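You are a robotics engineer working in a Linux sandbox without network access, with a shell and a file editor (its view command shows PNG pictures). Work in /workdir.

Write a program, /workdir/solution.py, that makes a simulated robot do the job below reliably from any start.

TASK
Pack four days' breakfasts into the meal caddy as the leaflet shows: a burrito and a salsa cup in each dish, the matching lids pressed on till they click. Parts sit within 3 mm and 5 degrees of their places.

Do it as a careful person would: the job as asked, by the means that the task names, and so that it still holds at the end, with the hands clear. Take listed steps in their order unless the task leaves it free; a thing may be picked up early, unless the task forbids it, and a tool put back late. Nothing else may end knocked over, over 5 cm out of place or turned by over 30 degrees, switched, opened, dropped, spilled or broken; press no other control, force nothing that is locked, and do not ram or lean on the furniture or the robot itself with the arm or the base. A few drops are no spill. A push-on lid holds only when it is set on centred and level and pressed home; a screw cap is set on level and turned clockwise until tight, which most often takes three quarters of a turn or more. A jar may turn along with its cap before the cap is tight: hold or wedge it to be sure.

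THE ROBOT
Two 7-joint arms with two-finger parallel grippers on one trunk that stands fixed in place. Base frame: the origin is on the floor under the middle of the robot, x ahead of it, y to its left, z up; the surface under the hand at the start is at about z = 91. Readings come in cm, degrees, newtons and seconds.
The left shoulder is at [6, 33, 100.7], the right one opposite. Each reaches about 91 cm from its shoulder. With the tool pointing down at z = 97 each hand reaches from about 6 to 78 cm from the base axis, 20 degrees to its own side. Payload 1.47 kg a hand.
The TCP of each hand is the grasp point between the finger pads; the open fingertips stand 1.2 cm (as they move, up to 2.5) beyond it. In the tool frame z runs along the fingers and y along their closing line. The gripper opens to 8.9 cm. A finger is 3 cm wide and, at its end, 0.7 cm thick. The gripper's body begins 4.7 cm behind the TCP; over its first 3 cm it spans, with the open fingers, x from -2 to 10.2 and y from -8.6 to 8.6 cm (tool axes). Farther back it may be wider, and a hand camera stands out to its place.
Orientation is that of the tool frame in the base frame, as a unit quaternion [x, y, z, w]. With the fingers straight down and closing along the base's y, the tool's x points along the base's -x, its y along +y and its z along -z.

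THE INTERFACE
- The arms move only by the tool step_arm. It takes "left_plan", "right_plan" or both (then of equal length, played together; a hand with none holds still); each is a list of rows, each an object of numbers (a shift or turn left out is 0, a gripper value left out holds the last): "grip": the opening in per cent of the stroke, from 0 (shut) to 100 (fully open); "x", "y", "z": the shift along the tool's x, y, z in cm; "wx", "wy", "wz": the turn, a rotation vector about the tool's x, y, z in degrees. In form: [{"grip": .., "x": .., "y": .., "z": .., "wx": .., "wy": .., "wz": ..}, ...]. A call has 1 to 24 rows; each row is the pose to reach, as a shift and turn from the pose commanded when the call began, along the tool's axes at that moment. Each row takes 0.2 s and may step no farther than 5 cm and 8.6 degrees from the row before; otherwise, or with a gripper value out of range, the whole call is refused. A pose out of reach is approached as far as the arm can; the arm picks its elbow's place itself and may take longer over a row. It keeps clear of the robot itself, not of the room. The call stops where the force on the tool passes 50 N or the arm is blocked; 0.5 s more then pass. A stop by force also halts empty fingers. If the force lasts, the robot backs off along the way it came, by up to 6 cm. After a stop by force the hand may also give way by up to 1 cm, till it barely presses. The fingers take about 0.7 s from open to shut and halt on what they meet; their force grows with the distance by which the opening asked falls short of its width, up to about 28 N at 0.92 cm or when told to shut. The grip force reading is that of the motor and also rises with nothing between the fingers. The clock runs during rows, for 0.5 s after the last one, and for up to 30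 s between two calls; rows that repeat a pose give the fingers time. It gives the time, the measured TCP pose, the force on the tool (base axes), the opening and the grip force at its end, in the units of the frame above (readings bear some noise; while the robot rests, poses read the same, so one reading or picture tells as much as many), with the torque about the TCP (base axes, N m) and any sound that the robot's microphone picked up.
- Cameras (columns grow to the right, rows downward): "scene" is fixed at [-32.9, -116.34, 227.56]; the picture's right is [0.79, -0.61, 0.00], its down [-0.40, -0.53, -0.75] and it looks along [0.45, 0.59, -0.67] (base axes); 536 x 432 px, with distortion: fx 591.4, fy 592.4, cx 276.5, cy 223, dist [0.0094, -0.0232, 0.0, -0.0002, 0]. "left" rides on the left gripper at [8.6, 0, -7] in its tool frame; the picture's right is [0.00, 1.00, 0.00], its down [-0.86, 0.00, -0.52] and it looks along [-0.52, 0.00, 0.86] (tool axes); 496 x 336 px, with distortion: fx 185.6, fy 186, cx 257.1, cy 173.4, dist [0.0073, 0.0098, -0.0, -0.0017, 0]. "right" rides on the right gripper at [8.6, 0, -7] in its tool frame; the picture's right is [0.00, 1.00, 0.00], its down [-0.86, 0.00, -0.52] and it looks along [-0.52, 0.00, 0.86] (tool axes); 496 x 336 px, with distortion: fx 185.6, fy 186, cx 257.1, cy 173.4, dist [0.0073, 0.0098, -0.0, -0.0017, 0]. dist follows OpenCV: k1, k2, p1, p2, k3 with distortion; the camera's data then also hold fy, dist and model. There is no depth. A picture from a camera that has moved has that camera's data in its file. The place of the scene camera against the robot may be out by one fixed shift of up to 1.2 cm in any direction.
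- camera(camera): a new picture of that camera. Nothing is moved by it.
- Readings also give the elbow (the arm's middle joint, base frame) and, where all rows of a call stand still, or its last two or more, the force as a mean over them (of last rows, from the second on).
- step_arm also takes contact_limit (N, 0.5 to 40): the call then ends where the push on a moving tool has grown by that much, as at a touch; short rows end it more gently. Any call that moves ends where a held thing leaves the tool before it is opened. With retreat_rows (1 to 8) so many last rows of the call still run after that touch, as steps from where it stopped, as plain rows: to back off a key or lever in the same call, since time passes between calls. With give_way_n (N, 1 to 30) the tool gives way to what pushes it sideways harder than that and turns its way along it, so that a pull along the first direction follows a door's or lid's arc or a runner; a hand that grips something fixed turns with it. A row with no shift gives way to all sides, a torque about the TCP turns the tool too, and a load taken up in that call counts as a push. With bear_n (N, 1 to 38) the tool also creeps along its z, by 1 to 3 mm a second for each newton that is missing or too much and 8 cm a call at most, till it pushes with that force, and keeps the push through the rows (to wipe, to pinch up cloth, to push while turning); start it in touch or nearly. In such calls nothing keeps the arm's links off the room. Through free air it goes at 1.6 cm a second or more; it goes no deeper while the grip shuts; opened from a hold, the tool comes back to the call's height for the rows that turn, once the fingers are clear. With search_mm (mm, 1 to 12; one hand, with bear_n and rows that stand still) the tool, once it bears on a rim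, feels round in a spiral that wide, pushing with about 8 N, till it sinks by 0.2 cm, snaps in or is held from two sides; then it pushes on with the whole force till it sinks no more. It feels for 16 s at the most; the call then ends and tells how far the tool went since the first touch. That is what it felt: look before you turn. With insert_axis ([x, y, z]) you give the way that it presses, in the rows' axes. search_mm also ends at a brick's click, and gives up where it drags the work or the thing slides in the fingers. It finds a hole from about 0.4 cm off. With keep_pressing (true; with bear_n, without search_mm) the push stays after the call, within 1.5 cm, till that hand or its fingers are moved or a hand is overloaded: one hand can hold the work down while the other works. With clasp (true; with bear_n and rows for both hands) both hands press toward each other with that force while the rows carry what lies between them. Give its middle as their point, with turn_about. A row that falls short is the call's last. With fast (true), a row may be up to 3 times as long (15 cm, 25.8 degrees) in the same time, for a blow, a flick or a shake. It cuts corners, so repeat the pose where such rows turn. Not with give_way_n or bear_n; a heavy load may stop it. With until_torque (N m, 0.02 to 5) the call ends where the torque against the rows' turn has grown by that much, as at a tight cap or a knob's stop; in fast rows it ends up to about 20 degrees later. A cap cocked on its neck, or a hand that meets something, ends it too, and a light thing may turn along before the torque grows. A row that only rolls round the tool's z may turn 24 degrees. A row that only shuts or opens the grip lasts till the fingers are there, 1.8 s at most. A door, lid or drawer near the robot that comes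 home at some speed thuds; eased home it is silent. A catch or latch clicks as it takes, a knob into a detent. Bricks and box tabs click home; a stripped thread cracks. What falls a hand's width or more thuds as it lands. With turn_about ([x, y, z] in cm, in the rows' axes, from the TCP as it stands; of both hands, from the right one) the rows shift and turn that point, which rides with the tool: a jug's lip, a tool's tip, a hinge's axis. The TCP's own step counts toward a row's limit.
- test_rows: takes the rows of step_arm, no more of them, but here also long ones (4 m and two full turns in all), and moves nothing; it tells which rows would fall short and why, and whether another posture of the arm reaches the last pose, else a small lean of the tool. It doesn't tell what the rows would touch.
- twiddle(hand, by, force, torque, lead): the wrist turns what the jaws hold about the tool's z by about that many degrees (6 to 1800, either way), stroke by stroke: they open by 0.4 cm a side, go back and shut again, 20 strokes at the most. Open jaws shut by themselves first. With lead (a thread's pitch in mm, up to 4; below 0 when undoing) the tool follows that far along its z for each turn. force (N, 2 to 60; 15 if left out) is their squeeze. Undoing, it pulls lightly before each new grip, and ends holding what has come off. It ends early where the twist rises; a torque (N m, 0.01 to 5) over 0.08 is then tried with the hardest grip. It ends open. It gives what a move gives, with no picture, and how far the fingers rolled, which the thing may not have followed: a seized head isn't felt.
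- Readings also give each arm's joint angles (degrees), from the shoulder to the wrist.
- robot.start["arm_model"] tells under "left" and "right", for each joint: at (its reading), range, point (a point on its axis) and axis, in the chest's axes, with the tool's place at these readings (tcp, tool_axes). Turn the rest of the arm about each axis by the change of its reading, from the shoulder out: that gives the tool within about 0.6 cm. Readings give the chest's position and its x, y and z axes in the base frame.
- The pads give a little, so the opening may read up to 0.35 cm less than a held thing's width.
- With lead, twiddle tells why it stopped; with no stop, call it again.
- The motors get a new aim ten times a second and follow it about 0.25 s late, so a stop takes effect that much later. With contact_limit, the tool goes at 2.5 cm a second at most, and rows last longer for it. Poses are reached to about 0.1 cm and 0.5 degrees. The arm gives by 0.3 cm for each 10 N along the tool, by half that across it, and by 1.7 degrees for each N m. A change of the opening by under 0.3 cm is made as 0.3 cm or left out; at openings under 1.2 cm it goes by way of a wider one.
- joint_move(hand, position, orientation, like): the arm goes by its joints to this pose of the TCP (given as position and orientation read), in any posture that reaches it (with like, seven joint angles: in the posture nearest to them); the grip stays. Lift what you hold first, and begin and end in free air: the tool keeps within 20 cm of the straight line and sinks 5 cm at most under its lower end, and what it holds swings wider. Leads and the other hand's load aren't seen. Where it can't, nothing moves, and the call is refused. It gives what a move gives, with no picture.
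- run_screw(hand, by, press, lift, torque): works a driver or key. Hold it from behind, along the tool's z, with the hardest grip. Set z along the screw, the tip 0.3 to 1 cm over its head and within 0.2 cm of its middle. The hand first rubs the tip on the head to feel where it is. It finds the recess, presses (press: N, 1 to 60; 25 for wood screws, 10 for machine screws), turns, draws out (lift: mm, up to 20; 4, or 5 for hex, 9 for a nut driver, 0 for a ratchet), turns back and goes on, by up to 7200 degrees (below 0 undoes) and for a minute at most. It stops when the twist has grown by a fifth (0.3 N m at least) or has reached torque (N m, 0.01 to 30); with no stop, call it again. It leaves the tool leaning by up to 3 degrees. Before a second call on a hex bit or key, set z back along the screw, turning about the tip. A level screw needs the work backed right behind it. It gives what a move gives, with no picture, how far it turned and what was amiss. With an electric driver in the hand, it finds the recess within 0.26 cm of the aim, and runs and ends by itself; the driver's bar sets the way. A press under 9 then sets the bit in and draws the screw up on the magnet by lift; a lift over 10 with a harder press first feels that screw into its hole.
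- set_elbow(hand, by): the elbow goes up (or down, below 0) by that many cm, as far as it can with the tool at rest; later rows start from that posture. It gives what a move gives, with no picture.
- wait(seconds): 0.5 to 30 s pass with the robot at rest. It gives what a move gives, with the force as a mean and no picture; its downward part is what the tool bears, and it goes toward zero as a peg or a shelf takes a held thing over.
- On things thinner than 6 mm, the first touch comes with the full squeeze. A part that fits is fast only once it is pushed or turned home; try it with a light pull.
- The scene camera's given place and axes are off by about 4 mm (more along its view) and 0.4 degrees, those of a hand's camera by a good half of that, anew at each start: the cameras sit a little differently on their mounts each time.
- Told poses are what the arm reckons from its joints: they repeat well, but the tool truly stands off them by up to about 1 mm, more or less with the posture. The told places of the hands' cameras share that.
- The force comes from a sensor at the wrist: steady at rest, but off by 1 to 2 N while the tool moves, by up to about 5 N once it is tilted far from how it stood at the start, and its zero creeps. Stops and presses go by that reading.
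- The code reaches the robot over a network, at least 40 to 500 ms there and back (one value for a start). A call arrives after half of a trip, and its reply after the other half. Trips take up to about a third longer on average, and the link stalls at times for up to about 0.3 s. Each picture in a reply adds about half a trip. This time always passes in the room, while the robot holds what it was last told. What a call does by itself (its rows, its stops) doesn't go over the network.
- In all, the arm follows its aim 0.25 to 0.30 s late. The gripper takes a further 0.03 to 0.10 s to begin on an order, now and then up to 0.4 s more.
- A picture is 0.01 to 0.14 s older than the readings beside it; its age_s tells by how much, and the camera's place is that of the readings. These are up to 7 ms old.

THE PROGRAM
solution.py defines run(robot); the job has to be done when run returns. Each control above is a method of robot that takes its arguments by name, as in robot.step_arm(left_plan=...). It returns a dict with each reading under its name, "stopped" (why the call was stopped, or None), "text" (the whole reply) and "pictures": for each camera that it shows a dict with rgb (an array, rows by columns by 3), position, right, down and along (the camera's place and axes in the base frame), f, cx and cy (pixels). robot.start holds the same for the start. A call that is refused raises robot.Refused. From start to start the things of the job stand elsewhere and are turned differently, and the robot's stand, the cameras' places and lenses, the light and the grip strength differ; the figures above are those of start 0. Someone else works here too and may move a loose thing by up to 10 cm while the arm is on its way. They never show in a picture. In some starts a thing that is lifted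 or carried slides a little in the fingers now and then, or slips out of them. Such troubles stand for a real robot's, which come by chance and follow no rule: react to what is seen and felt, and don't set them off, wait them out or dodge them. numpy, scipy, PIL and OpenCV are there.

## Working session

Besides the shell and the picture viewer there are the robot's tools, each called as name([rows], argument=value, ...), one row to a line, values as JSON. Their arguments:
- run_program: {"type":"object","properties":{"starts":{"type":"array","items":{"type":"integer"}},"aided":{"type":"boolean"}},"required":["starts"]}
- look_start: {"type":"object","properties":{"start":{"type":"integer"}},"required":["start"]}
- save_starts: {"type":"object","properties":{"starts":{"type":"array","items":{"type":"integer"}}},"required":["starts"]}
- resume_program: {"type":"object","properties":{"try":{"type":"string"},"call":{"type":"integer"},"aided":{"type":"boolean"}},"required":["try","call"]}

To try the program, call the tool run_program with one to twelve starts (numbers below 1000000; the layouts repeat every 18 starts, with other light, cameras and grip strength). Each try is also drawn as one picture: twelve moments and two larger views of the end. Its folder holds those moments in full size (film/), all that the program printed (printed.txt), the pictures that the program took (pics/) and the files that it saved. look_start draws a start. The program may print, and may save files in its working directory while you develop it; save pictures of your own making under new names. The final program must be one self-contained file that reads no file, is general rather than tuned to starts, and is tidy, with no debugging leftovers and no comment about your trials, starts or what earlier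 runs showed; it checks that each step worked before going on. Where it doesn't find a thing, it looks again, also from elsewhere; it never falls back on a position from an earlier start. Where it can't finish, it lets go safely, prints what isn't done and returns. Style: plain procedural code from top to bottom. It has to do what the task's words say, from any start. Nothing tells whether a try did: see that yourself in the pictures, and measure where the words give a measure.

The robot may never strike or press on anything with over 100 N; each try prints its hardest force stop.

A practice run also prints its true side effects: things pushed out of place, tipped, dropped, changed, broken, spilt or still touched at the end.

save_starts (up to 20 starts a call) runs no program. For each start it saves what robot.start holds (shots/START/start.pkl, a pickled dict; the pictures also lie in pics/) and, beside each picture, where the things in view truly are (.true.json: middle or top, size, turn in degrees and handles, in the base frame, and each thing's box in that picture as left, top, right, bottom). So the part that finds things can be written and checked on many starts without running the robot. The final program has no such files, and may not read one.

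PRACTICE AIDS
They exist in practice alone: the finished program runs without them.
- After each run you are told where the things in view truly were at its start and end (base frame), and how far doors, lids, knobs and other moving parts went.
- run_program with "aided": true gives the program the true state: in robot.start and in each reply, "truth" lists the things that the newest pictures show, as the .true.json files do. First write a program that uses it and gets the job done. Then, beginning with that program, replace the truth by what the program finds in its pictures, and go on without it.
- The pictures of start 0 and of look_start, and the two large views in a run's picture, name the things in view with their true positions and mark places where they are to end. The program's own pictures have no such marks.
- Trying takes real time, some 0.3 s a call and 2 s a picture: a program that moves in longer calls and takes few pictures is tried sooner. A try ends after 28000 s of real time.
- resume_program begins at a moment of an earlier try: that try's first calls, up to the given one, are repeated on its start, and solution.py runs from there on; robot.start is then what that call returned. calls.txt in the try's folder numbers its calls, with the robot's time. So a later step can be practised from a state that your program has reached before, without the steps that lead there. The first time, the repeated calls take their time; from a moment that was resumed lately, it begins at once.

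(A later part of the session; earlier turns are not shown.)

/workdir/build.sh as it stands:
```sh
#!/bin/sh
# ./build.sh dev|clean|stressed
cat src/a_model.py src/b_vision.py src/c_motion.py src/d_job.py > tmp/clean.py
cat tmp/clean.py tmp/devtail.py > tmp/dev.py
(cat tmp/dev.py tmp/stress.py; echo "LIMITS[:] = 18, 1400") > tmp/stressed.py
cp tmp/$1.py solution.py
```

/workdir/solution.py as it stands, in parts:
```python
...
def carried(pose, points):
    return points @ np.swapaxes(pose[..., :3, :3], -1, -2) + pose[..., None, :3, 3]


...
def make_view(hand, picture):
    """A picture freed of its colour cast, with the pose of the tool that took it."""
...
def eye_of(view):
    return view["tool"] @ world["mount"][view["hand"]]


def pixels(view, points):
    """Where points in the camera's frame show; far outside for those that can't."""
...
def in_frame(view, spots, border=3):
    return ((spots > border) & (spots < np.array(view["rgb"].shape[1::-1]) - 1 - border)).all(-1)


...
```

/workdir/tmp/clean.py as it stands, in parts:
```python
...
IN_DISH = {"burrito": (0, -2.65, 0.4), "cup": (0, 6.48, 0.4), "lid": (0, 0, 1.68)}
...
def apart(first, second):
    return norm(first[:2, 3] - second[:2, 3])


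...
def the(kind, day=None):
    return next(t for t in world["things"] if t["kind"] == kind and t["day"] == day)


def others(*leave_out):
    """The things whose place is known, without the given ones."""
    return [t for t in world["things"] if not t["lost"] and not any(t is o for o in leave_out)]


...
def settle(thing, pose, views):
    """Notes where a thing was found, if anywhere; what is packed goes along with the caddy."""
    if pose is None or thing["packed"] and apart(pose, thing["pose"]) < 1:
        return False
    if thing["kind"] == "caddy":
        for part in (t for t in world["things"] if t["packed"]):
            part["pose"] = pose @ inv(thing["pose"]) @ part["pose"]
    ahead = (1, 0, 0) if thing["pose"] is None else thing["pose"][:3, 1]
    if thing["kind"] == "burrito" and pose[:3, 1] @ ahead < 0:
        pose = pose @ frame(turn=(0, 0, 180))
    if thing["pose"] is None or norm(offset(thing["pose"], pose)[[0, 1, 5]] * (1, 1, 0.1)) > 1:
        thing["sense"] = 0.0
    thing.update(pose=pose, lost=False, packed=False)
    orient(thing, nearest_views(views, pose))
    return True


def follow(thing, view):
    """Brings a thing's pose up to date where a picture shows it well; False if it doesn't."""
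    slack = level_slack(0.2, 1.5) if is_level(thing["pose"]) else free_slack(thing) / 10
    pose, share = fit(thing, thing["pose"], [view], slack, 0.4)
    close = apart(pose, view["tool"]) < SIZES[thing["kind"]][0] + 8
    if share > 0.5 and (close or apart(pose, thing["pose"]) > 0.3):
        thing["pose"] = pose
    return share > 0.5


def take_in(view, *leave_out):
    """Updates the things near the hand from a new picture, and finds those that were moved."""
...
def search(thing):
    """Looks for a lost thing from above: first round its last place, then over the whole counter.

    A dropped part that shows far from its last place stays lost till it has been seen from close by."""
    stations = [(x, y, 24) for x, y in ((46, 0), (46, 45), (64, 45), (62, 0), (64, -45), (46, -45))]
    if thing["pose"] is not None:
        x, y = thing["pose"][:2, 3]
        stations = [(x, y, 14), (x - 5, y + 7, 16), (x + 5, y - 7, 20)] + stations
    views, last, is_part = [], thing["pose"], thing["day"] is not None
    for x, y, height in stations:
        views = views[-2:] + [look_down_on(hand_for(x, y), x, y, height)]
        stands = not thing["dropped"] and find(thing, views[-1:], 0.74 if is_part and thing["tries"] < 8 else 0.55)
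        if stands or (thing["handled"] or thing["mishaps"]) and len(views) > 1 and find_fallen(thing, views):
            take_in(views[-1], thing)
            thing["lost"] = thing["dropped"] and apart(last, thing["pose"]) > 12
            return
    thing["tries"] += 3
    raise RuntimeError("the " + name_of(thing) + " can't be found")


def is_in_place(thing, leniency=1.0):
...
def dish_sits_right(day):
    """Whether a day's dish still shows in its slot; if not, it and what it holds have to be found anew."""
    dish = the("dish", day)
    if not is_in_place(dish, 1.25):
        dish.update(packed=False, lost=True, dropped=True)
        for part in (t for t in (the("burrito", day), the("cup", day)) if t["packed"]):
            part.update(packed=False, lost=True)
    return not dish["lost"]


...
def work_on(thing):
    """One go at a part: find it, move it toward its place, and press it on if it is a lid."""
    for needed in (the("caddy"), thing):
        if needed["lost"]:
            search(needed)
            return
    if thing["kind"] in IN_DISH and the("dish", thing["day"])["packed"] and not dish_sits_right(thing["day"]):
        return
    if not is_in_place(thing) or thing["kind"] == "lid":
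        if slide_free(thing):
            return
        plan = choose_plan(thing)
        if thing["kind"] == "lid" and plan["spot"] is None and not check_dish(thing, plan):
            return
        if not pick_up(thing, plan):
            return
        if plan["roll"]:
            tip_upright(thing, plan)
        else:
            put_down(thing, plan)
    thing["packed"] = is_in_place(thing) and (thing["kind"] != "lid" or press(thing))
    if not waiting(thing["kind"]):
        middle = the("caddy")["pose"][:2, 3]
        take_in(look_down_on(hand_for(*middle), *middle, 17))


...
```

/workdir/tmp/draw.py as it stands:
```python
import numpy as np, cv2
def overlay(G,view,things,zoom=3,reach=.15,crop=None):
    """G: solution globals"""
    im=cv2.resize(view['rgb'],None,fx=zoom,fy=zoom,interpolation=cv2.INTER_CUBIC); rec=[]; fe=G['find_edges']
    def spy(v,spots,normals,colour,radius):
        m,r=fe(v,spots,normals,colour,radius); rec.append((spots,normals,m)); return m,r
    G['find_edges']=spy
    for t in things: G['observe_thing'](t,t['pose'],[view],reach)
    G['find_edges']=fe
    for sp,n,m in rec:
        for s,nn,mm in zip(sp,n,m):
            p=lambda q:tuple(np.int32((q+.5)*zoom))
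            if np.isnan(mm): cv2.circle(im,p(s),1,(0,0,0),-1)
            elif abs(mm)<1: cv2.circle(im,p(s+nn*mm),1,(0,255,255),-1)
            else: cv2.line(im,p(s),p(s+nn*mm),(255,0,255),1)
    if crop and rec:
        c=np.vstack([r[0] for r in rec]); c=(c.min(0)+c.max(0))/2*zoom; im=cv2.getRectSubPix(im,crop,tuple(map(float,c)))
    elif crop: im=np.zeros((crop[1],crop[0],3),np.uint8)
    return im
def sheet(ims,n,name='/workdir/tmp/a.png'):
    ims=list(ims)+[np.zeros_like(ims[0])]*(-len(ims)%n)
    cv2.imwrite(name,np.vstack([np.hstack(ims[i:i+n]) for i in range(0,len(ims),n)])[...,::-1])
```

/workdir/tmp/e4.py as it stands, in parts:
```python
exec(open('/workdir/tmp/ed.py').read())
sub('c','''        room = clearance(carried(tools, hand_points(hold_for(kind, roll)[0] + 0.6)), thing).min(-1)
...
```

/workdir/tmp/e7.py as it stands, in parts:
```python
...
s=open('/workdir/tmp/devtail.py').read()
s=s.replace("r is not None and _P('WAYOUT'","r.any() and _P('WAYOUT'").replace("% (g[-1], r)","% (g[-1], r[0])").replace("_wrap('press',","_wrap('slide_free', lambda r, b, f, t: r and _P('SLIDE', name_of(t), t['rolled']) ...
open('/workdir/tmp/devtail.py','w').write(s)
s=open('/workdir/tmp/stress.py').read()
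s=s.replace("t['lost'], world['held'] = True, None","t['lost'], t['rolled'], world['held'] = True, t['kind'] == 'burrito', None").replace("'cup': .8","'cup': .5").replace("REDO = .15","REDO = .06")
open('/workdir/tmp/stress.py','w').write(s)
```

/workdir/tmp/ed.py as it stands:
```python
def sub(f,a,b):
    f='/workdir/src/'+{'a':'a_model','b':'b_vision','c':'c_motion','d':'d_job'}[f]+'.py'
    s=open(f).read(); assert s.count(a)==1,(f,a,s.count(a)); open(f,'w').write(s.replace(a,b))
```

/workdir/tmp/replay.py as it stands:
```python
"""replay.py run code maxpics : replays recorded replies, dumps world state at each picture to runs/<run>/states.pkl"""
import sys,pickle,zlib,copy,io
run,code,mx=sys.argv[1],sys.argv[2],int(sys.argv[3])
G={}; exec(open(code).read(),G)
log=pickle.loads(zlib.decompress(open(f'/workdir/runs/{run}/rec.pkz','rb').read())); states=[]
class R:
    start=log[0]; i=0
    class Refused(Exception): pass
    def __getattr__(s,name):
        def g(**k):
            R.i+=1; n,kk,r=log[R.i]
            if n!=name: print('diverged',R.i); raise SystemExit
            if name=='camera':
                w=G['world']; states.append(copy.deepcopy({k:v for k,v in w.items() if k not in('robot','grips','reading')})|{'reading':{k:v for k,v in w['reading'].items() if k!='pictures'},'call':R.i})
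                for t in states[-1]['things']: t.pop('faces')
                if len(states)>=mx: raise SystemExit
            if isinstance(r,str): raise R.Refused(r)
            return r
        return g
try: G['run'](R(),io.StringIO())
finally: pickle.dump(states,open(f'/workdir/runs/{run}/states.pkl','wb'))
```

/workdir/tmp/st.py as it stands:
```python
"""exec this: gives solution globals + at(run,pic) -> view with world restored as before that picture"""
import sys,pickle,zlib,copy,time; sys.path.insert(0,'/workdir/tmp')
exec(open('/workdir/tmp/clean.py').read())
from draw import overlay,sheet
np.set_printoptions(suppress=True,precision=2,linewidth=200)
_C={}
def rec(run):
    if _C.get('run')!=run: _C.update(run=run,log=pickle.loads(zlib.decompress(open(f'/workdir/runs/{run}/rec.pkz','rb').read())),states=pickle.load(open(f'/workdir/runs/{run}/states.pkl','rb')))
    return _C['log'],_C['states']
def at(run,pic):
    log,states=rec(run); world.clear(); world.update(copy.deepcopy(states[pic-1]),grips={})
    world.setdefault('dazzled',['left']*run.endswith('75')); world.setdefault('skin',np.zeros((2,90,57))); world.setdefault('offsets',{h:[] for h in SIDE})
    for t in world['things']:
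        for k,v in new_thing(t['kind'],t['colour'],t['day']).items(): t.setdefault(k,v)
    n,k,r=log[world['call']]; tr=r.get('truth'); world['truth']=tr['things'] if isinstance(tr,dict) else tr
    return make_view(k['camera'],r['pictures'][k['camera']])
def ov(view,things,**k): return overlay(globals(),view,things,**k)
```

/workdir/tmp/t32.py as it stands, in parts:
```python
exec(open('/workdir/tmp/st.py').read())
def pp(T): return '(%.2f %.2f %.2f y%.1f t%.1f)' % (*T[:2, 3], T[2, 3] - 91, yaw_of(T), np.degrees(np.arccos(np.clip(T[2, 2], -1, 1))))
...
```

run_program(starts=[80,84,87,88,92,94,95,96], aided=true)

```text
start 80: the program ran to its end; ended at 669 s after 421 calls; force stops 0; side effects: none; picture: runs/027_start80/film.png
truly, at the start (base frame, cm): meal caddy middle [46.5, 7.0, 93.2], turned -90.0 degrees; red burrito dish middle [60.0, 50.1, 92.1], turned -95.0 degrees; yellow burrito dish middle [63.4, 24.8, 92.1], turned 3.0 degrees; green burrito dish middle [63.8, 65.9, 92.1], turned 2.0 degrees; blue burrito dish middle [59.8, 40.4, 92.1], turned -95.0 degrees; chilled burrito middle [38.6, 54.8, 93.2], turned -3.0 degrees; chilled burrito middle [38.0, 47.5, 93.2], turned -7.0 degrees; chilled burrito middle [37.4, 40.2, 93.2], turned -4.0 degrees; chilled burrito middle [37.0, 33.1, 93.2], turned -7.0 degrees; red salsa cup middle [38.9, -43.3, 92.7], turned -156.0 degrees; green salsa cup middle [37.9, -19.9, 92.7], turned -87.0 degrees; red salsa cup middle [32.7, -35.1, 92.7], turned 50.0 degrees; green salsa cup middle [33.9, -27.0, 92.7], turned 81.0 degrees; red dome lid middle [56.3, -26.9, 92.7], turned -88.0 degrees; yellow dome lid middle [65.6, -43.7, 92.7], turned -90.0 degrees; green dome lid middle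 [68.9, -17.4, 92.7], turned 95.0 degrees
truly, at the end (base frame, cm): meal caddy middle [46.5, 7.0, 93.2], turned -90.0 degrees; red burrito dish middle [47.5, 19.9, 93.3], turned -90.0 degrees; yellow burrito dish middle [47.5, 11.3, 93.3], turned -90.0 degrees; green burrito dish middle [47.6, 2.7, 93.3], turned -89.0 degrees; blue burrito dish middle [47.7, -5.8, 93.3], turned -90.0 degrees; chilled burrito middle [44.9, 2.7, 94.4], turned 0.0 degrees; chilled burrito middle [45.0, -5.8, 94.4], turned -1.0 degrees; chilled burrito middle [44.9, 19.9, 94.4], turned 1.0 degrees; chilled burrito middle [44.8, 11.4, 94.4], turned 0.0 degrees; red salsa cup middle [54.2, 2.8, 94.3], turned -111.0 degrees; green salsa cup middle [54.0, 11.4, 94.3], turned -58.0 degrees; red salsa cup middle [54.0, 20.0, 94.3], turned 96.0 degrees; green salsa cup middle [54.2, -5.8, 94.3], turned 96.0 degrees; red dome lid middle [47.5, 19.9, 95.5], turned -90.0 degrees; yellow dome lid middle [47.5, 11.3, 95.5], turned -90.0 degrees; green dome lid middle [47.6, 2.7, 95.5], turned -89.0 degrees
THU dish: test drop
TUE dish: test drop
MON lid: test drop
All four breakfasts are packed and their lids clicked.

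start 84: the program ran to its end; ended at 833 s after 471 calls; force stops 0; side effects: none; picture: runs/027_start84/film.png
truly, at the start (base frame, cm): meal caddy middle [51.1, 2.2, 93.2], turned -93.0 degrees; red burrito dish middle [65.0, 46.3, 92.1], turned -79.0 degrees; yellow burrito dish middle [63.0, 28.5, 92.1], turned -90.0 degrees; green burrito dish middle [63.6, 63.1, 92.1], turned 176.0 degrees; blue burrito dish middle [65.5, 36.1, 92.1], turned -87.0 degrees; chilled burrito middle [44.3, 55.9, 93.2], turned 3.0 degrees; chilled burrito middle [44.4, 48.6, 93.2], turned -1.0 degrees; chilled burrito middle [44.5, 41.3, 93.2], turned 2.0 degrees; chilled burrito middle [44.6, 34.0, 93.2], turned 0.0 degrees; red salsa cup middle [68.2, -0.8, 92.7], turned 107.0 degrees; green salsa cup middle [37.1, -31.4, 92.7], turned 124.0 degrees; red salsa cup middle [47.8, -31.9, 92.7], turned -116.0 degrees; green salsa cup middle [40.8, -53.6, 92.7], turned 15.0 degrees; red dome lid middle [62.6, -31.9, 92.7], turned -92.0 degrees; yellow dome lid middle [60.2, -52.2, 92.7], turned -96.0 degrees; green dome lid middle [61.2, -22.3, 92.7], turned -92.0 degrees
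truly, at the end (base frame, cm): meal caddy middle [51.1, 2.2, 93.2], turned -93.0 degrees; red burrito dish middle [52.8, 15.0, 93.3], turned -93.0 degrees; yellow burrito dish middle [52.3, 6.5, 93.3], turned -93.0 degrees; green burrito dish middle [51.9, -2.2, 93.3], turned -93.0 degrees; blue burrito dish middle [51.6, -10.8, 93.3], turned -93.0 degrees; chilled burrito middle [50.2, 15.2, 94.4], turned -1.0 degrees; chilled burrito middle [49.7, 6.7, 94.4], turned -3.0 degrees; chilled burrito middle [49.2, -2.1, 94.4], turned -2.0 degrees; chilled burrito middle [49.0, -10.7, 94.4], turned -3.0 degrees; red salsa cup middle [58.4, -2.5, 94.3], turned 150.0 degrees; green salsa cup middle [58.0, -11.2, 94.3], turned 151.0 degrees; red salsa cup middle [59.2, 14.7, 94.3], turned -87.0 degrees; green salsa cup middle [58.8, 6.2, 94.3], turned 71.0 degrees; red dome lid middle [52.7, 15.1, 95.6], turned -93.0 degrees; yellow dome lid middle [52.3, 6.5, 95.5], turned -93.0 degrees; green dome lid middle [51.9, -2.2, 95.5], turned -93.0 degrees
WED burrito: test drop
TUE burrito: test drop
WED cup: test drop
THU lid: test drop
TUE lid: test drop
All four breakfasts are packed and their lids clicked.

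start 87: the program ran to its end; ended at 1245 s after 658 calls; force stops 0; side effects: none; picture: runs/027_start87/film.png
truly, at the start (base frame, cm): meal caddy middle [53.7, -6.7, 93.2], turned -95.0 degrees; red burrito dish middle [64.3, 35.2, 92.1], turned -95.0 degrees; yellow burrito dish middle [56.4, 18.3, 92.1], turned -90.0 degrees; green burrito dish middle [63.0, 45.9, 92.1], turned 69.0 degrees; blue burrito dish middle [58.0, 27.2, 92.1], turned -90.0 degrees; chilled burrito middle [36.9, 46.0, 93.2], turned 1.0 degrees; chilled burrito middle [36.8, 38.7, 93.2], turned -3.0 degrees; chilled burrito middle [37.8, 31.7, 93.2], turned -1.0 degrees; chilled burrito middle [36.6, 24.1, 93.2], turned -2.0 degrees; red salsa cup middle [33.2, -7.0, 92.7], turned -154.0 degrees; green salsa cup middle [34.6, -40.5, 92.7], turned -48.0 degrees; red salsa cup middle [37.9, -67.1, 92.7], turned -44.0 degrees; green salsa cup middle [43.3, -56.8, 92.7], turned -173.0 degrees; red dome lid middle [55.2, -41.8, 92.7], turned -94.0 degrees; yellow dome lid middle [60.8, -62.3, 92.7], turned 64.0 degrees; green dome lid middle [56.2, -32.3, 92.7], turned -89.0 degrees
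truly, at the end (base frame, cm): meal caddy middle [53.7, -6.7, 93.2], turned -95.0 degrees; red burrito dish middle [55.9, 6.1, 93.3], turned -95.0 degrees; yellow burrito dish middle [55.1, -2.5, 93.3], turned -95.0 degrees; green burrito dish middle [54.4, -11.2, 93.3], turned -95.0 degrees; blue burrito dish middle [53.7, -19.6, 93.3], turned -94.0 degrees; chilled burrito middle [53.3, 6.5, 94.4], turned -6.0 degrees; chilled burrito middle [51.8, -10.9, 94.4], turned -5.0 degrees; chilled burrito middle [51.1, -19.5, 94.4], turned -4.0 degrees; chilled burrito middle [52.5, -2.2, 94.4], turned -5.0 degrees; red salsa cup middle [62.4, 5.7, 94.3], turned -129.0 degrees; green salsa cup middle [60.2, -20.2, 94.3], turned -17.0 degrees; red salsa cup middle [61.0, -11.7, 94.3], turned 74.0 degrees; green salsa cup middle [61.6, -3.0, 94.3], turned -117.0 degrees; red dome lid middle [55.9, 6.1, 95.5], turned -95.0 degrees; yellow dome lid middle [55.1, -2.5, 95.5], turned -95.0 degrees; green dome lid middle [54.4, -11.2, 95.5], turned -95.0 degrees
TUE burrito: test drop
TUE burrito: it slipped out of the fingers
THU burrito: test drop
WED cup: test drop
THU cup: test drop
WED lid: test drop
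THU lid: test drop
TUE lid: test drop
All four breakfasts are packed and their lids clicked.

start 88: the program ran to its end; ended at 1151 s after 676 calls; force stops 0; side effects: none; picture: runs/027_start88/film.png
truly, at the start (base frame, cm): meal caddy middle [54.1, -2.5, 93.2], turned -93.0 degrees; red burrito dish middle [66.1, 43.4, 92.1], turned -109.0 degrees; yellow burrito dish middle [66.4, 24.3, 92.1], turned 95.0 degrees; green burrito dish middle [60.8, 32.8, 92.1], turned -90.0 degrees; blue burrito dish middle [72.7, 58.2, 92.1], turned -60.0 degrees; chilled burrito middle [41.1, 49.5, 93.2], turned 5.0 degrees; chilled burrito middle [41.5, 42.2, 93.2], turned 1.0 degrees; chilled burrito middle [41.9, 34.9, 93.2], turned 4.0 degrees; chilled burrito middle [42.3, 27.6, 93.2], turned 2.0 degrees; red salsa cup middle [37.9, 0.5, 92.7], turned -90.0 degrees; green salsa cup middle [43.6, -50.8, 92.7], turned -156.0 degrees; red salsa cup middle [48.8, -36.5, 92.7], turned 87.0 degrees; green salsa cup middle [39.9, -58.4, 92.7], turned -129.0 degrees; red dome lid middle [64.4, -36.7, 92.7], turned -95.0 degrees; yellow dome lid middle [64.1, -57.4, 92.7], turned -68.0 degrees; green dome lid middle [62.5, -27.5, 92.7], turned -90.0 degrees
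truly, at the end (base frame, cm): meal caddy middle [54.1, -2.5, 93.2], turned -93.0 degrees; red burrito dish middle [55.9, 10.2, 93.3], turned -93.0 degrees; yellow burrito dish middle [55.4, 1.9, 93.4], turned -93.0 degrees; green burrito dish middle [54.9, -7.1, 93.9], turned -93.0 degrees; blue burrito dish middle [54.5, -15.4, 93.3], turned -93.0 degrees; chilled burrito middle [54.7, -2.7, 94.6], turned -3.0 degrees; chilled burrito middle [53.2, 10.4, 94.4], turned -2.0 degrees; chilled burrito middle [52.9, 2.2, 94.5], turned -2.0 degrees; chilled burrito middle [51.8, -15.3, 94.4], turned -2.0 degrees; red salsa cup middle [62.4, 10.0, 94.3], turned -64.0 degrees; green salsa cup middle [61.0, -15.8, 94.3], turned -114.0 degrees; red salsa cup middle [48.8, -36.5, 92.7], turned 87.0 degrees; green salsa cup middle [62.0, 1.6, 94.5], turned -71.0 degrees; red dome lid middle [55.9, 10.3, 95.5], turned -93.0 degrees; yellow dome lid middle [36.9, 2.4, 92.7], turned 0.0 degrees; green dome lid middle [63.8, -31.9, 92.7], turned -86.0 degrees
WED dish: test drop
THU dish: test drop
TUE dish: test drop
WED burrito: test drop
WED dish: the fingers met something on the way down
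WED dish: the fingers met something on the way down
WED dish: the fingers met something on the way down
WED dish: the fingers met something on the way down
WED dish: the fingers met something on the way down
WED dish: the fingers met something on the way down
WED dish: the fingers met something on the way down
WED dish: the fingers met something on the way down
WED dish: the fingers met something on the way down
TUE lid: test drop
TUE lid: it slipped out of the fingers
TUE lid: something is in its way
TUE lid: something is in its way
Not done: WED dish, WED burrito, WED cup, TUE lid, WED lid

start 92: the program ran to its end; ended at 1320 s after 700 calls; force stops 0; side effects: none; picture: runs/027_start92/film.png
truly, at the start (base frame, cm): meal caddy middle [61.2, -7.2, 93.2], turned -80.0 degrees; red burrito dish middle [70.8, 51.7, 92.1], turned -99.0 degrees; yellow burrito dish middle [66.1, 20.3, 92.1], turned -90.0 degrees; green burrito dish middle [76.4, 39.5, 92.1], turned 77.0 degrees; blue burrito dish middle [70.8, 29.3, 92.1], turned -96.0 degrees; chilled burrito middle [45.7, 46.0, 93.2], turned 2.0 degrees; chilled burrito middle [45.8, 38.7, 93.2], turned -2.0 degrees; chilled burrito middle [45.8, 31.4, 93.2], turned 1.0 degrees; chilled burrito middle [45.8, 24.1, 93.2], turned -1.0 degrees; red salsa cup middle [52.6, -34.4, 92.7], turned 23.0 degrees; green salsa cup middle [42.6, -36.2, 92.7], turned -57.0 degrees; red salsa cup middle [51.5, -44.1, 92.7], turned -177.0 degrees; green salsa cup middle [40.3, -55.1, 92.7], turned -32.0 degrees; red dome lid middle [67.2, -41.5, 92.7], turned -93.0 degrees; yellow dome lid middle [57.1, -63.2, 92.7], turned -97.0 degrees; green dome lid middle [68.3, -33.3, 92.7], turned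 -89.0 degrees
truly, at the end (base frame, cm): meal caddy middle [61.2, -7.2, 93.2], turned -80.0 degrees; red burrito dish middle [59.9, 5.8, 93.3], turned -80.0 degrees; yellow burrito dish middle [61.5, -2.9, 93.3], turned -80.0 degrees; green burrito dish middle [63.0, -11.3, 93.3], turned -80.0 degrees; blue burrito dish middle [64.5, -19.7, 93.3], turned -80.0 degrees; chilled burrito middle [60.3, -12.0, 94.4], turned 10.0 degrees; chilled burrito middle [58.9, -3.2, 94.4], turned 11.0 degrees; chilled burrito middle [57.2, 5.6, 94.4], turned 10.0 degrees; chilled burrito middle [61.9, -20.3, 94.4], turned 10.0 degrees; red salsa cup middle [54.4, -43.7, 92.9], turned -95.0 degrees; green salsa cup middle [67.9, -1.9, 94.3], turned 73.0 degrees; red salsa cup middle [66.2, 6.9, 94.3], turned -134.0 degrees; green salsa cup middle [70.9, -18.5, 94.3], turned 7.0 degrees; red dome lid middle [60.9, 0.2, 95.5], turned -80.0 degrees; yellow dome lid middle [57.1, -63.2, 92.7], turned -97.0 degrees; green dome lid middle [68.3, -33.3, 92.7], turned -89.0 degrees
MON burrito: it slipped out of the fingers
MON burrito: it slipped out of the fingers
TUE burrito: test drop
WED cup: test drop
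WED cup: the fingers didn't close on it
WED cup: the fingers didn't close on it
WED cup: the fingers didn't close on it
WED cup: the fingers didn't close on it
WED cup: the fingers didn't close on it
THU cup: test drop
TUE cup: test drop
MON cup: test drop
MON lid: test drop
MON lid: the fingers met something on the way down
MON lid: the fingers met something on the way down
MON lid: the fingers met something on the way down
TUE lid: no grip can reach it
TUE lid: no grip can reach it
TUE lid: no grip can reach it
DEV ABORT

start 94: the program ran to its end; ended at 643 s after 421 calls; force stops 0; side effects: none; picture: runs/027_start94/film.png
truly, at the start (base frame, cm): meal caddy middle [54.5, 9.7, 93.2], turned -175.0 degrees; red burrito dish middle [67.2, 50.3, 92.1], turned -88.0 degrees; yellow burrito dish middle [65.3, 29.6, 92.1], turned -98.0 degrees; green burrito dish middle [66.1, 64.0, 92.1], turned 60.0 degrees; blue burrito dish middle [67.7, 40.9, 92.1], turned -94.0 degrees; chilled burrito middle [46.8, 54.8, 93.2], turned 0.0 degrees; chilled burrito middle [46.6, 47.5, 93.2], turned -4.0 degrees; chilled burrito middle [46.4, 40.2, 93.2], turned -1.0 degrees; chilled burrito middle [46.2, 32.9, 93.2], turned -3.0 degrees; red salsa cup middle [49.7, -22.1, 92.7], turned 177.0 degrees; green salsa cup middle [45.6, -29.0, 92.7], turned -56.0 degrees; red salsa cup middle [45.9, -51.2, 92.7], turned -104.0 degrees; green salsa cup middle [53.5, -31.0, 92.7], turned -80.0 degrees; red dome lid middle [73.4, -26.3, 92.7], turned -95.0 degrees; yellow dome lid middle [61.5, -45.5, 92.7], turned -103.0 degrees; green dome lid middle [64.5, -15.7, 92.7], turned -88.0 degrees
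truly, at the end (base frame, cm): meal caddy middle [54.5, 9.7, 93.2], turned -175.0 degrees; red burrito dish middle [67.4, 9.8, 93.3], turned -175.0 degrees; yellow burrito dish middle [58.9, 9.0, 93.3], turned -175.0 degrees; green burrito dish middle [50.4, 8.4, 93.3], turned -175.0 degrees; blue burrito dish middle [41.7, 7.5, 93.3], turned -174.0 degrees; chilled burrito middle [46.8, 54.8, 93.2], turned 0.0 degrees; chilled burrito middle [50.2, 10.9, 94.4], turned -85.0 degrees; chilled burrito middle [67.2, 12.5, 94.4], turned -85.0 degrees; chilled burrito middle [58.6, 11.7, 94.4], turned -84.0 degrees; red salsa cup middle [51.0, 1.9, 94.3], turned -129.0 degrees; green salsa cup middle [59.6, 2.5, 94.3], turned -4.0 degrees; red salsa cup middle [67.9, 3.4, 94.3], turned -43.0 degrees; green salsa cup middle [53.5, -31.0, 92.7], turned -80.0 degrees; red dome lid middle [67.4, 9.9, 95.5], turned -175.0 degrees; yellow dome lid middle [58.9, 9.0, 95.5], turned -175.0 degrees; green dome lid middle [50.4, 8.4, 95.5], turned -175.0 degrees
THU dish: test drop
WED burrito: test drop
TUE lid: test drop
MON lid: test drop
Not done: THU dish, THU burrito, THU cup, THU lid

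start 95: the program ran to its end; ended at 1288 s after 682 calls; force stops 0; side effects: prep burrito is still touched; picture: runs/027_start95/film.png
truly, at the start (base frame, cm): meal caddy middle [60.8, -7.8, 93.2], turned -87.0 degrees; red burrito dish middle [69.7, 37.6, 92.1], turned -88.0 degrees; yellow burrito dish middle [68.0, 18.5, 92.1], turned -90.0 degrees; green burrito dish middle [73.1, 52.2, 92.1], turned 43.0 degrees; blue burrito dish middle [70.9, 26.3, 92.1], turned -92.0 degrees; chilled burrito middle [49.1, 43.0, 93.2], turned -1.0 degrees; chilled burrito middle [48.7, 35.7, 93.2], turned -5.0 degrees; chilled burrito middle [48.3, 28.4, 93.2], turned -2.0 degrees; chilled burrito middle [47.9, 21.2, 93.2], turned -4.0 degrees; red salsa cup middle [48.1, -32.8, 92.7], turned -72.0 degrees; green salsa cup middle [48.2, -41.2, 92.7], turned -145.0 degrees; red salsa cup middle [49.5, -59.9, 92.7], turned -158.0 degrees; green salsa cup middle [41.6, -59.1, 92.7], turned -3.0 degrees; red dome lid middle [77.3, -42.1, 92.7], turned -96.0 degrees; yellow dome lid middle [73.2, -59.6, 92.7], turned -92.0 degrees; green dome lid middle [70.8, -32.9, 92.7], turned -90.0 degrees
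truly, at the end (base frame, cm): meal caddy middle [60.8, -7.8, 93.2], turned -87.0 degrees; red burrito dish middle [61.1, 5.2, 93.3], turned -87.0 degrees; yellow burrito dish middle [61.4, -3.6, 93.3], turned -87.0 degrees; green burrito dish middle [62.0, -12.0, 93.3], turned -86.0 degrees; blue burrito dish middle [62.4, -20.7, 93.3], turned -87.0 degrees; chilled burrito middle [58.3, 5.2, 94.4], turned 3.0 degrees; chilled burrito middle [58.1, -3.8, 94.4], turned 4.0 degrees; chilled burrito middle [59.4, -12.2, 94.4], turned 3.0 degrees; chilled burrito middle [54.7, 0.3, 95.3], turned 3.0 degrees; red salsa cup middle [67.5, 5.6, 94.3], turned -38.0 degrees; green salsa cup middle [67.8, -3.2, 94.3], turned -95.0 degrees; red salsa cup middle [55.8, -20.9, 94.3], turned 99.0 degrees; green salsa cup middle [68.9, -20.3, 94.3], turned 47.0 degrees; red dome lid middle [42.4, 3.0, 92.7], turned 0.0 degrees; yellow dome lid middle [73.2, -59.6, 92.7], turned -92.0 degrees; green dome lid middle [70.8, -32.9, 92.7], turned -90.0 degrees
WED dish: test drop
THU burrito: test drop
THU burrito: the THU burrito can't be found
THU burrito: the THU burrito can't be found
THU burrito: the THU burrito can't be found
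THU burrito: the THU burrito can't be found
WED cup: the WED cup can't be found
WED cup: the WED cup can't be found
WED cup: test drop
WED cup: the fingers didn't close on it
WED cup: the fingers didn't close on it
WED cup: the fingers didn't close on it
WED cup: the fingers met something on the way down
MON lid: something is in its way
MON lid: something is in its way
MON lid: its dish is out of place
TUE burrito: the fingers met something on the way down
TUE burrito: the fingers met something on the way down
TUE burrito: the fingers met something on the way down
DEV ABORT

start 96: the program ran to its end; ended at 971 s after 540 calls; force stops 0; side effects: none; picture: runs/027_start96/film.png
truly, at the start (base frame, cm): meal caddy middle [49.4, -8.2, 93.2], turned -94.0 degrees; red burrito dish middle [61.5, 35.9, 92.1], turned -91.0 degrees; yellow burrito dish middle [57.6, 19.6, 92.1], turned -87.0 degrees; green burrito dish middle [59.8, 53.7, 92.1], turned -55.0 degrees; blue burrito dish middle [58.0, 27.2, 92.1], turned -90.0 degrees; chilled burrito middle [39.4, 42.3, 93.2], turned 2.0 degrees; chilled burrito middle [39.4, 35.0, 93.2], turned -2.0 degrees; chilled burrito middle [39.4, 27.7, 93.2], turned 1.0 degrees; chilled burrito middle [39.5, 20.4, 93.2], turned -1.0 degrees; red salsa cup middle [33.2, -38.5, 92.7], turned -115.0 degrees; green salsa cup middle [43.2, -62.1, 92.7], turned 102.0 degrees; red salsa cup middle [37.6, -51.3, 92.7], turned -21.0 degrees; green salsa cup middle [31.2, -59.0, 92.7], turned 61.0 degrees; red dome lid middle [55.6, -41.4, 92.7], turned -93.0 degrees; yellow dome lid middle [61.3, -60.4, 92.7], turned -98.0 degrees; green dome lid middle [57.5, -32.5, 92.7], turned -90.0 degrees
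truly, at the end (base frame, cm): meal caddy middle [49.4, -8.2, 93.2], turned -94.0 degrees; red burrito dish middle [51.2, 4.6, 93.3], turned -94.0 degrees; yellow burrito dish middle [50.7, -3.9, 93.3], turned -93.0 degrees; green burrito dish middle [50.2, -12.4, 93.3], turned -94.0 degrees; blue burrito dish middle [49.6, -21.2, 93.3], turned -93.0 degrees; chilled burrito middle [48.5, 4.7, 94.4], turned -5.0 degrees; chilled burrito middle [47.6, -12.2, 94.4], turned -5.0 degrees; chilled burrito middle [48.1, -3.5, 94.4], turned -3.0 degrees; chilled burrito middle [47.0, -20.8, 94.4], turned -4.0 degrees; red salsa cup middle [56.7, -12.8, 94.3], turned -54.0 degrees; green salsa cup middle [56.1, -21.6, 94.3], turned 158.0 degrees; red salsa cup middle [57.6, 4.0, 94.3], turned 179.0 degrees; green salsa cup middle [57.2, -4.2, 94.3], turned 134.0 degrees; red dome lid middle [51.2, 4.6, 95.5], turned -94.0 degrees; yellow dome lid middle [50.7, -3.9, 95.5], turned -93.0 degrees; green dome lid middle [50.2, -12.4, 95.5], turned -94.0 degrees
MON dish: test drop
WED burrito: test drop
WED cup: test drop
MON cup: test drop
THU lid: test drop
MON lid: test drop
TUE lid: test drop
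All four breakfasts are packed and their lids clicked.
```

```bash
cd /workdir && ./build.sh dev; cat > tmp/sg <<'E'
#!/bin/sh
# sg RUN "name" t0 t1 : short story of one part
grep -h "$2" /workdir/runs/$1/out.txt | awk -v a=$3 -v b=$4 '$1>=a && $1<=b' | sed 's/\( -\?[01]\.[0-9][0-9]\)\{3,\}//; s/est-true/e/; s/  */ /g; s/ put (.*)//; s/the fingers met something on the way down/MET/; s/\([ (-]\|\[\)0\./\1./g' | cut -c1-125
E
chmod +x tmp/sg; tmp/sg 027_start94 "THU dish" 30 130 | head -14
```

```text
 31.6 follow THU dish [-.04 -.12 .06] .96 e [-.07 -.13 . ] dyaw .1 tilt 0
 40.4 TESTDROP THU dish (44.11 10.48 6.14 y-167.3 t0.3)
 40.4 TROUBLE THU dish: test drop
 51.9 FALLEN THU dish True (46.47 13.40 2.10 y-164.3 t5.5) e [-.05 -.11 -. ] dyaw -.3 tilt 5
 51.9 PLAN THU dish try 3 left cost 1.2 take (46.43 13.13 4.93 y105.5 t174.5) 
 58.0 follow THU dish [-.06 -.09 -.02] .96 e [-.01 -.01 .03] dyaw -.3 tilt 5
 90.9 put THU dish [ .03 -. -. -.02] .96 e [ . -.06 -. ] dyaw -.6 tilt 0
```

```bash
cd /workdir && t=$(grep "TESTDROP WED cup" runs/027_start92/out.txt | awk '{print int($1)}'); tmp/sg 027_start92 "WED cup\|gap" $t $((t+75)) | head -22
```

```text
 433.9 TESTDROP WED cup (59.66 -18.98 6.90 y-74.1 t0.2)
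 433.9 TROUBLE WED cup: test drop
 435.1 gap 5.79 -> 5.80 .0 N
 444.1 FALLEN WED cup True (52.75 -42.79 6.72 y175.8 t66.9) 
 449.8 FALLEN WED cup True (53.80 -41.99 1.45 y110.2 t75.0) e [.05 .05 .01] dyaw .0 tilt 78
 449.8 WAYOUT WED cup (53.80 -41.99 1.45 y110.2 t75.0) [-1.05 -2.27 . ]
 462.0 SLIDE WED cup
 465.8 FALLEN WED cup False (52.75 -44.26 1.45 y110.2 t75.0) e [ . -.22 .01] dyaw .0 tilt 78
 469.8 FALLEN WED cup False (52.75 -44.26 1.45 y110.2 t75.0) e [ . -.22 .01] dyaw .0 tilt 78
 478.2 FALLEN WED cup False (52.75 -44.26 1.45 y110.2 t75.0) e [ . -.22 .01] dyaw .0 tilt 78
 483.1 FALLEN WED cup True (54.92 -45.29 2.94 y-.1 t9.5) e [ .45 -1.31 2.77] dyaw .0 tilt 78
 487.4 PLAN WED cup try 6 right cost 1.6 take (54.71 -44.79 7.68 y-89.7 t177.3) 
 490.7 follow WED cup [.03 .02 .01] .56 e [ .42 -1.33 2.73] dyaw .0 tilt 78
 495.9 gap 4.13 -> 4.16 .0 N
 497.6 gap 3.98 -> 3.95 .1 N
 497.6 TROUBLE WED cup: the fingers didn't close on it
 498.8 gap 4.85 -> 4.89 .0 N
 507.7 FALLEN WED cup False (54.90 -45.32 2.91 y-164.9 t9.7) e [ .42 -1.33 2.73] dyaw .0 tilt 78
```

```bash
cd /workdir; tmp/sg 027_start94 "THU dish\|caddy" 91 700 | head -24; grep -c "THU dish" runs/027_start94/out.txt
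```

```text
 94.2 follow caddy [] .71 e [-.17 -.07 .05] dyaw .1 tilt 0
 102.5 follow caddy [-.08 .16 -.1 ] .59 e [-.07 -.23 .05] dyaw .0 tilt 0
 128.4 follow caddy [-.05 -.14 .03] .61 e [-.04 -.11 .05] dyaw .1 tilt 0
 181.7 follow THU dish [ .44 -.02 -. ] .69 e [-.45 -.15 -. ] dyaw -.7 tilt 0
 183.8 follow caddy [.1 .07 .05] .77 e [-.13 -.16 .05] dyaw .2 tilt 0
 192.2 follow caddy [-.09 .04 -.04] .67 e [-.03 -.19 .05] dyaw .1 tilt 0
 206.9 FALLEN THU dish True (41.65 7.35 1.20 y-174.5 t0.0) e [-.05 -.15 . ] dyaw -.5 tilt 0
 211.4 follow THU dish [] .68 e [-.47 -.15 . ] dyaw -.7 tilt 0
 214.2 FALLEN THU dish True (41.68 7.35 1.20 y-174.5 t0.0) e [-.02 -.15 . ] dyaw -.5 tilt 0
 218.7 follow THU dish [] .68 e [-.43 -.18 . ] dyaw -.6 tilt 0
 221.4 FALLEN THU dish True (41.68 7.37 1.20 y-174.6 t0.0) e [-.02 -.13 . ] dyaw -.6 tilt 0
 226.0 follow THU dish [] .66 e [-.47 -.14 . ] dyaw -.6 tilt 0
 228.9 FALLEN THU dish True (41.68 7.36 1.20 y-174.5 t0.0) e [-.02 -.14 . ] dyaw -.5 tilt 0
 233.7 follow THU dish [ .43 -.03 -.3 ] .69 e [-.44 -.16 . ] dyaw -.8 tilt 0
 236.6 FALLEN THU dish True (41.68 7.36 1.20 y-174.6 t0.0) e [-.02 -.14 . ] dyaw -.6 tilt 0
 240.9 follow THU dish [] .69 e [-.45 -.13 . ] dyaw -.7 tilt 0
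 243.9 FALLEN THU dish True (41.68 7.36 1.20 y-174.5 t0.0) e [-.02 -.14 . ] dyaw -.5 tilt 0
 248.4 follow THU dish [] .69 e [-.45 -.14 . ] dyaw -.7 tilt 0
 251.2 FALLEN THU dish True (41.69 7.37 1.20 y-174.5 t0.0) e [-.01 -.13 . ] dyaw -.5 tilt 0
 255.9 follow THU dish [] .69 e [-.44 -.15 . ] dyaw -.6 tilt 0
 258.6 FALLEN THU dish True (41.69 7.36 1.20 y-174.5 t0.0) e [-.01 -.14 . ] dyaw -.5 tilt 0
 263.2 follow THU dish [] .69 e [-.46 -.15 . ] dyaw -.6 tilt 0
 265.9 FALLEN THU dish True (41.68 7.36 1.20 y-174.5 t0.0) e [-.02 -.14 . ] dyaw -.5 tilt 0
 270.3 follow THU dish [] .69 e [-.45 -.13 . ] dyaw -.6 tilt 0
35
```

```bash
cd /workdir && cat > tmp/e5.py <<'E'
exec(open('/workdir/tmp/ed.py').read())
sub('b','''    if share > 0.5 and (close or apart(pose, thing["pose"]) > 0.3):''','''    if share > 0.5 and (close or apart(pose, thing["pose"]) > 0.3 and not thing["packed"]):''')
sub('b','''    if pose is None or thing["packed"] and apart(pose, thing["pose"]) < 1:
        return False
''','''    if pose is None:
        return False
    if thing["packed"] and apart(pose, thing["pose"]) < 1:
        if apart(pose, views[-1]["tool"]) < 8:
            thing["pose"] = pose
        return True
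''')
sub('d','is_in_place(dish, 1.25)','is_in_place(dish, 1.5)')
sub('d','''    if thing["kind"] in IN_DISH and the("dish", thing["day"])["packed"] and not dish_sits_right(thing["day"]):''','''    if thing["mishaps"] and the("dish", thing["day"])["packed"] and not dish_sits_right(thing["day"]):''')
sub('d','''            thing["lost"] = thing["dropped"] and apart(last, thing["pose"]) > 12
            return
''','''            thing["lost"] = thing["dropped"] and apart(last, thing["pose"]) > 12
            return
        if thing["dropped"] and len(views) == 2:
            take_in(views[0], the("caddy"), *(t for t in others() if t["packed"]))
''')
E
python tmp/e5.py && ./build.sh dev; tmp/sg 027_start95 "WED cup" 0 900 | grep -v "find WED cup False\|FALLEN WED cup False" | head -9; grep -h "find WED cup" runs/027_start95/out.txt | head -6 | cut -c1-150; t=$(grep "TESTDROP THU bur" runs/027_start95/out.txt | awk '{print int($1)}'); tmp/sg 027_start95 " pic " $t $((t+20)) | tr '\n' ' '; echo; t=$(grep "TESTDROP WED bur" runs/027_start88/out.txt | awk '{print int($1)}'); tmp/sg 027_start88 "WED [bd]" $t $((t+90)) | head -14
```

```text
 591.5 TROUBLE WED cup: the WED cup can't be found
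 628.4 TROUBLE WED cup: the WED cup can't be found
 662.9 find WED cup True (49.58 -59.81 -.00 y-.3 t0.0) s0.00 e [.08 .09 .05] dyaw .0 tilt 0
 691.9 PLAN WED cup try 10 right cost 1.0 take (49.54 -60.05 4.76 y-90.2 t170.0) 
 696.3 follow WED cup [-.02 .04 .02] .95 e [.08 .11 .05] dyaw .0 tilt 0
 706.9 TESTDROP WED cup (60.20 -20.98 6.49 y-80.8 t0.2)
 706.9 TROUBLE WED cup: test drop
 718.0 FALLEN WED cup True (60.30 -20.62 .99 y-.9 t14.0) e [ .38 . -.62] dyaw .0 tilt 180
 718.0 PLAN WED cup try 12 right cost 14.7 take (59.12 -21.09 5.73 y-90.8 t157.8) 
  17.8 find WED cup False None 0.13 0.10 0.11 0.01 0.00 0.00 s0.00 
  17.8 find WED cup False None 0.12 0.06 0.11 0.00 0.00 0.00 s0.00 
 569.4 find WED cup False None 0.43 0.17 0.15 0.30 0.27 s0.00 
 573.0 find WED cup False None 0.35 0.18 0.18 0.15 0.20 s0.00 
 576.0 find WED cup False None 0.46 0.08 0.23 0.33 0.09 s0.00 
 580.2 find WED cup False None 0.39 0.22 0.10 0.61 0.22 s0.00 
 255.0 pic 37 call 149  256.6 pic 38 call 151  259.2 pic 39 call 153  262.8 pic 40 call 155 
 287.7 TESTDROP WED burrito (53.54 -2.36 6.78 y-93.0 t0.1)
 287.7 TROUBLE WED burrito: test drop
 300.0 FALLEN WED burrito True (53.16 -.46 4.30 y-93.7 t90.0) e [-.05 .24 -.1 ] dyaw -.7 tilt 90
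 300.0 WAYOUT WED burrito (53.16 -.46 4.30 y-93.7 t90.0) [ 7.98 -.52 . ]
 313.6 SLIDE WED burrito
 317.2 FALLEN WED burrito True (54.52 -2.97 4.80 y-94.2 t180.0) e [-.18 -.27 -.7 ] dyaw -1.2 tilt 104
 317.2 follow WED dish [.47 .1 .33] .64 e [ .1 -.16 -.6 ] dyaw -.4 tilt 15
 321.1 FALLEN WED dish True (54.87 -6.89 1.90 y-93.1 t17.0) e [-.06 -.01 .05] dyaw -.1 tilt 15
 321.1 follow WED burrito [ .22 .21 -.29] .64 e [] dyaw -.9 tilt 104
 321.1 WAYOUT WED burrito (54.75 -2.77 4.91 y-93.9 t179.2) [-7.98 .55 . ]
 335.5 SLIDE WED burrito
 335.5 PLAN WED dish try 5 right cost 3.9 take (54.80 -7.71 4.61 y177.0 t163.0) 
 337.2 follow WED dish [-.04 -.05 -.19] .96 e [-.09 -.01 -.09] dyaw -.1 tilt 13
 340.1 TROUBLE WED dish: MET
```

```bash
cd /workdir && grep -h -B1 "find WED cup" runs/027_start95/out.txt | awk '$1>583 && $1<592' | cut -c1-100; python tmp/replay.py 027_start95 runs/027_start95/solution.py 40 >/dev/null; cat > tmp/t33.py <<'E'
exec(open('/workdir/tmp/st.py').read())
log,_=rec('027_start95'); at('027_start95',7); P=[(k['camera'],r['pictures'][k['camera']]) for n,k,r in log[1:] if n=='camera']
ims=[]
for i,(h,p) in enumerate(P):
    v=make_view(h,p); s=pixels(v,carried(inv(eye_of(v)),np.array([[49.5,-59.9,94.4]])))
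    if in_frame(v,s,25)[0] and v['tool'][1,3]<-38 and len(ims)<4 :
        x,y=s[0].astype(int); ims.append(cv2.putText(cv2.resize(p['rgb'][y-25:y+25,x-25:x+25],(240,240),interpolation=cv2.INTER_CUBIC),str(i+1),(2,14),0,.5,(255,0,255),2))
ims+= [cv2.resize(P[i][1]['rgb'][20:290,120:390],(240,240)) for i in (36,37)]
sheet(ims,6)
E
python tmp/t33.py
```

```text
 589.5   pic 106 call 338
 589.5 find WED cup False None 0.02 0.23 0.14 0.12 0.03 s0.00 
 591.5   pic 107 call 340
 591.5 find WED cup False None 0.54 0.03 0.30 s0.00 
```

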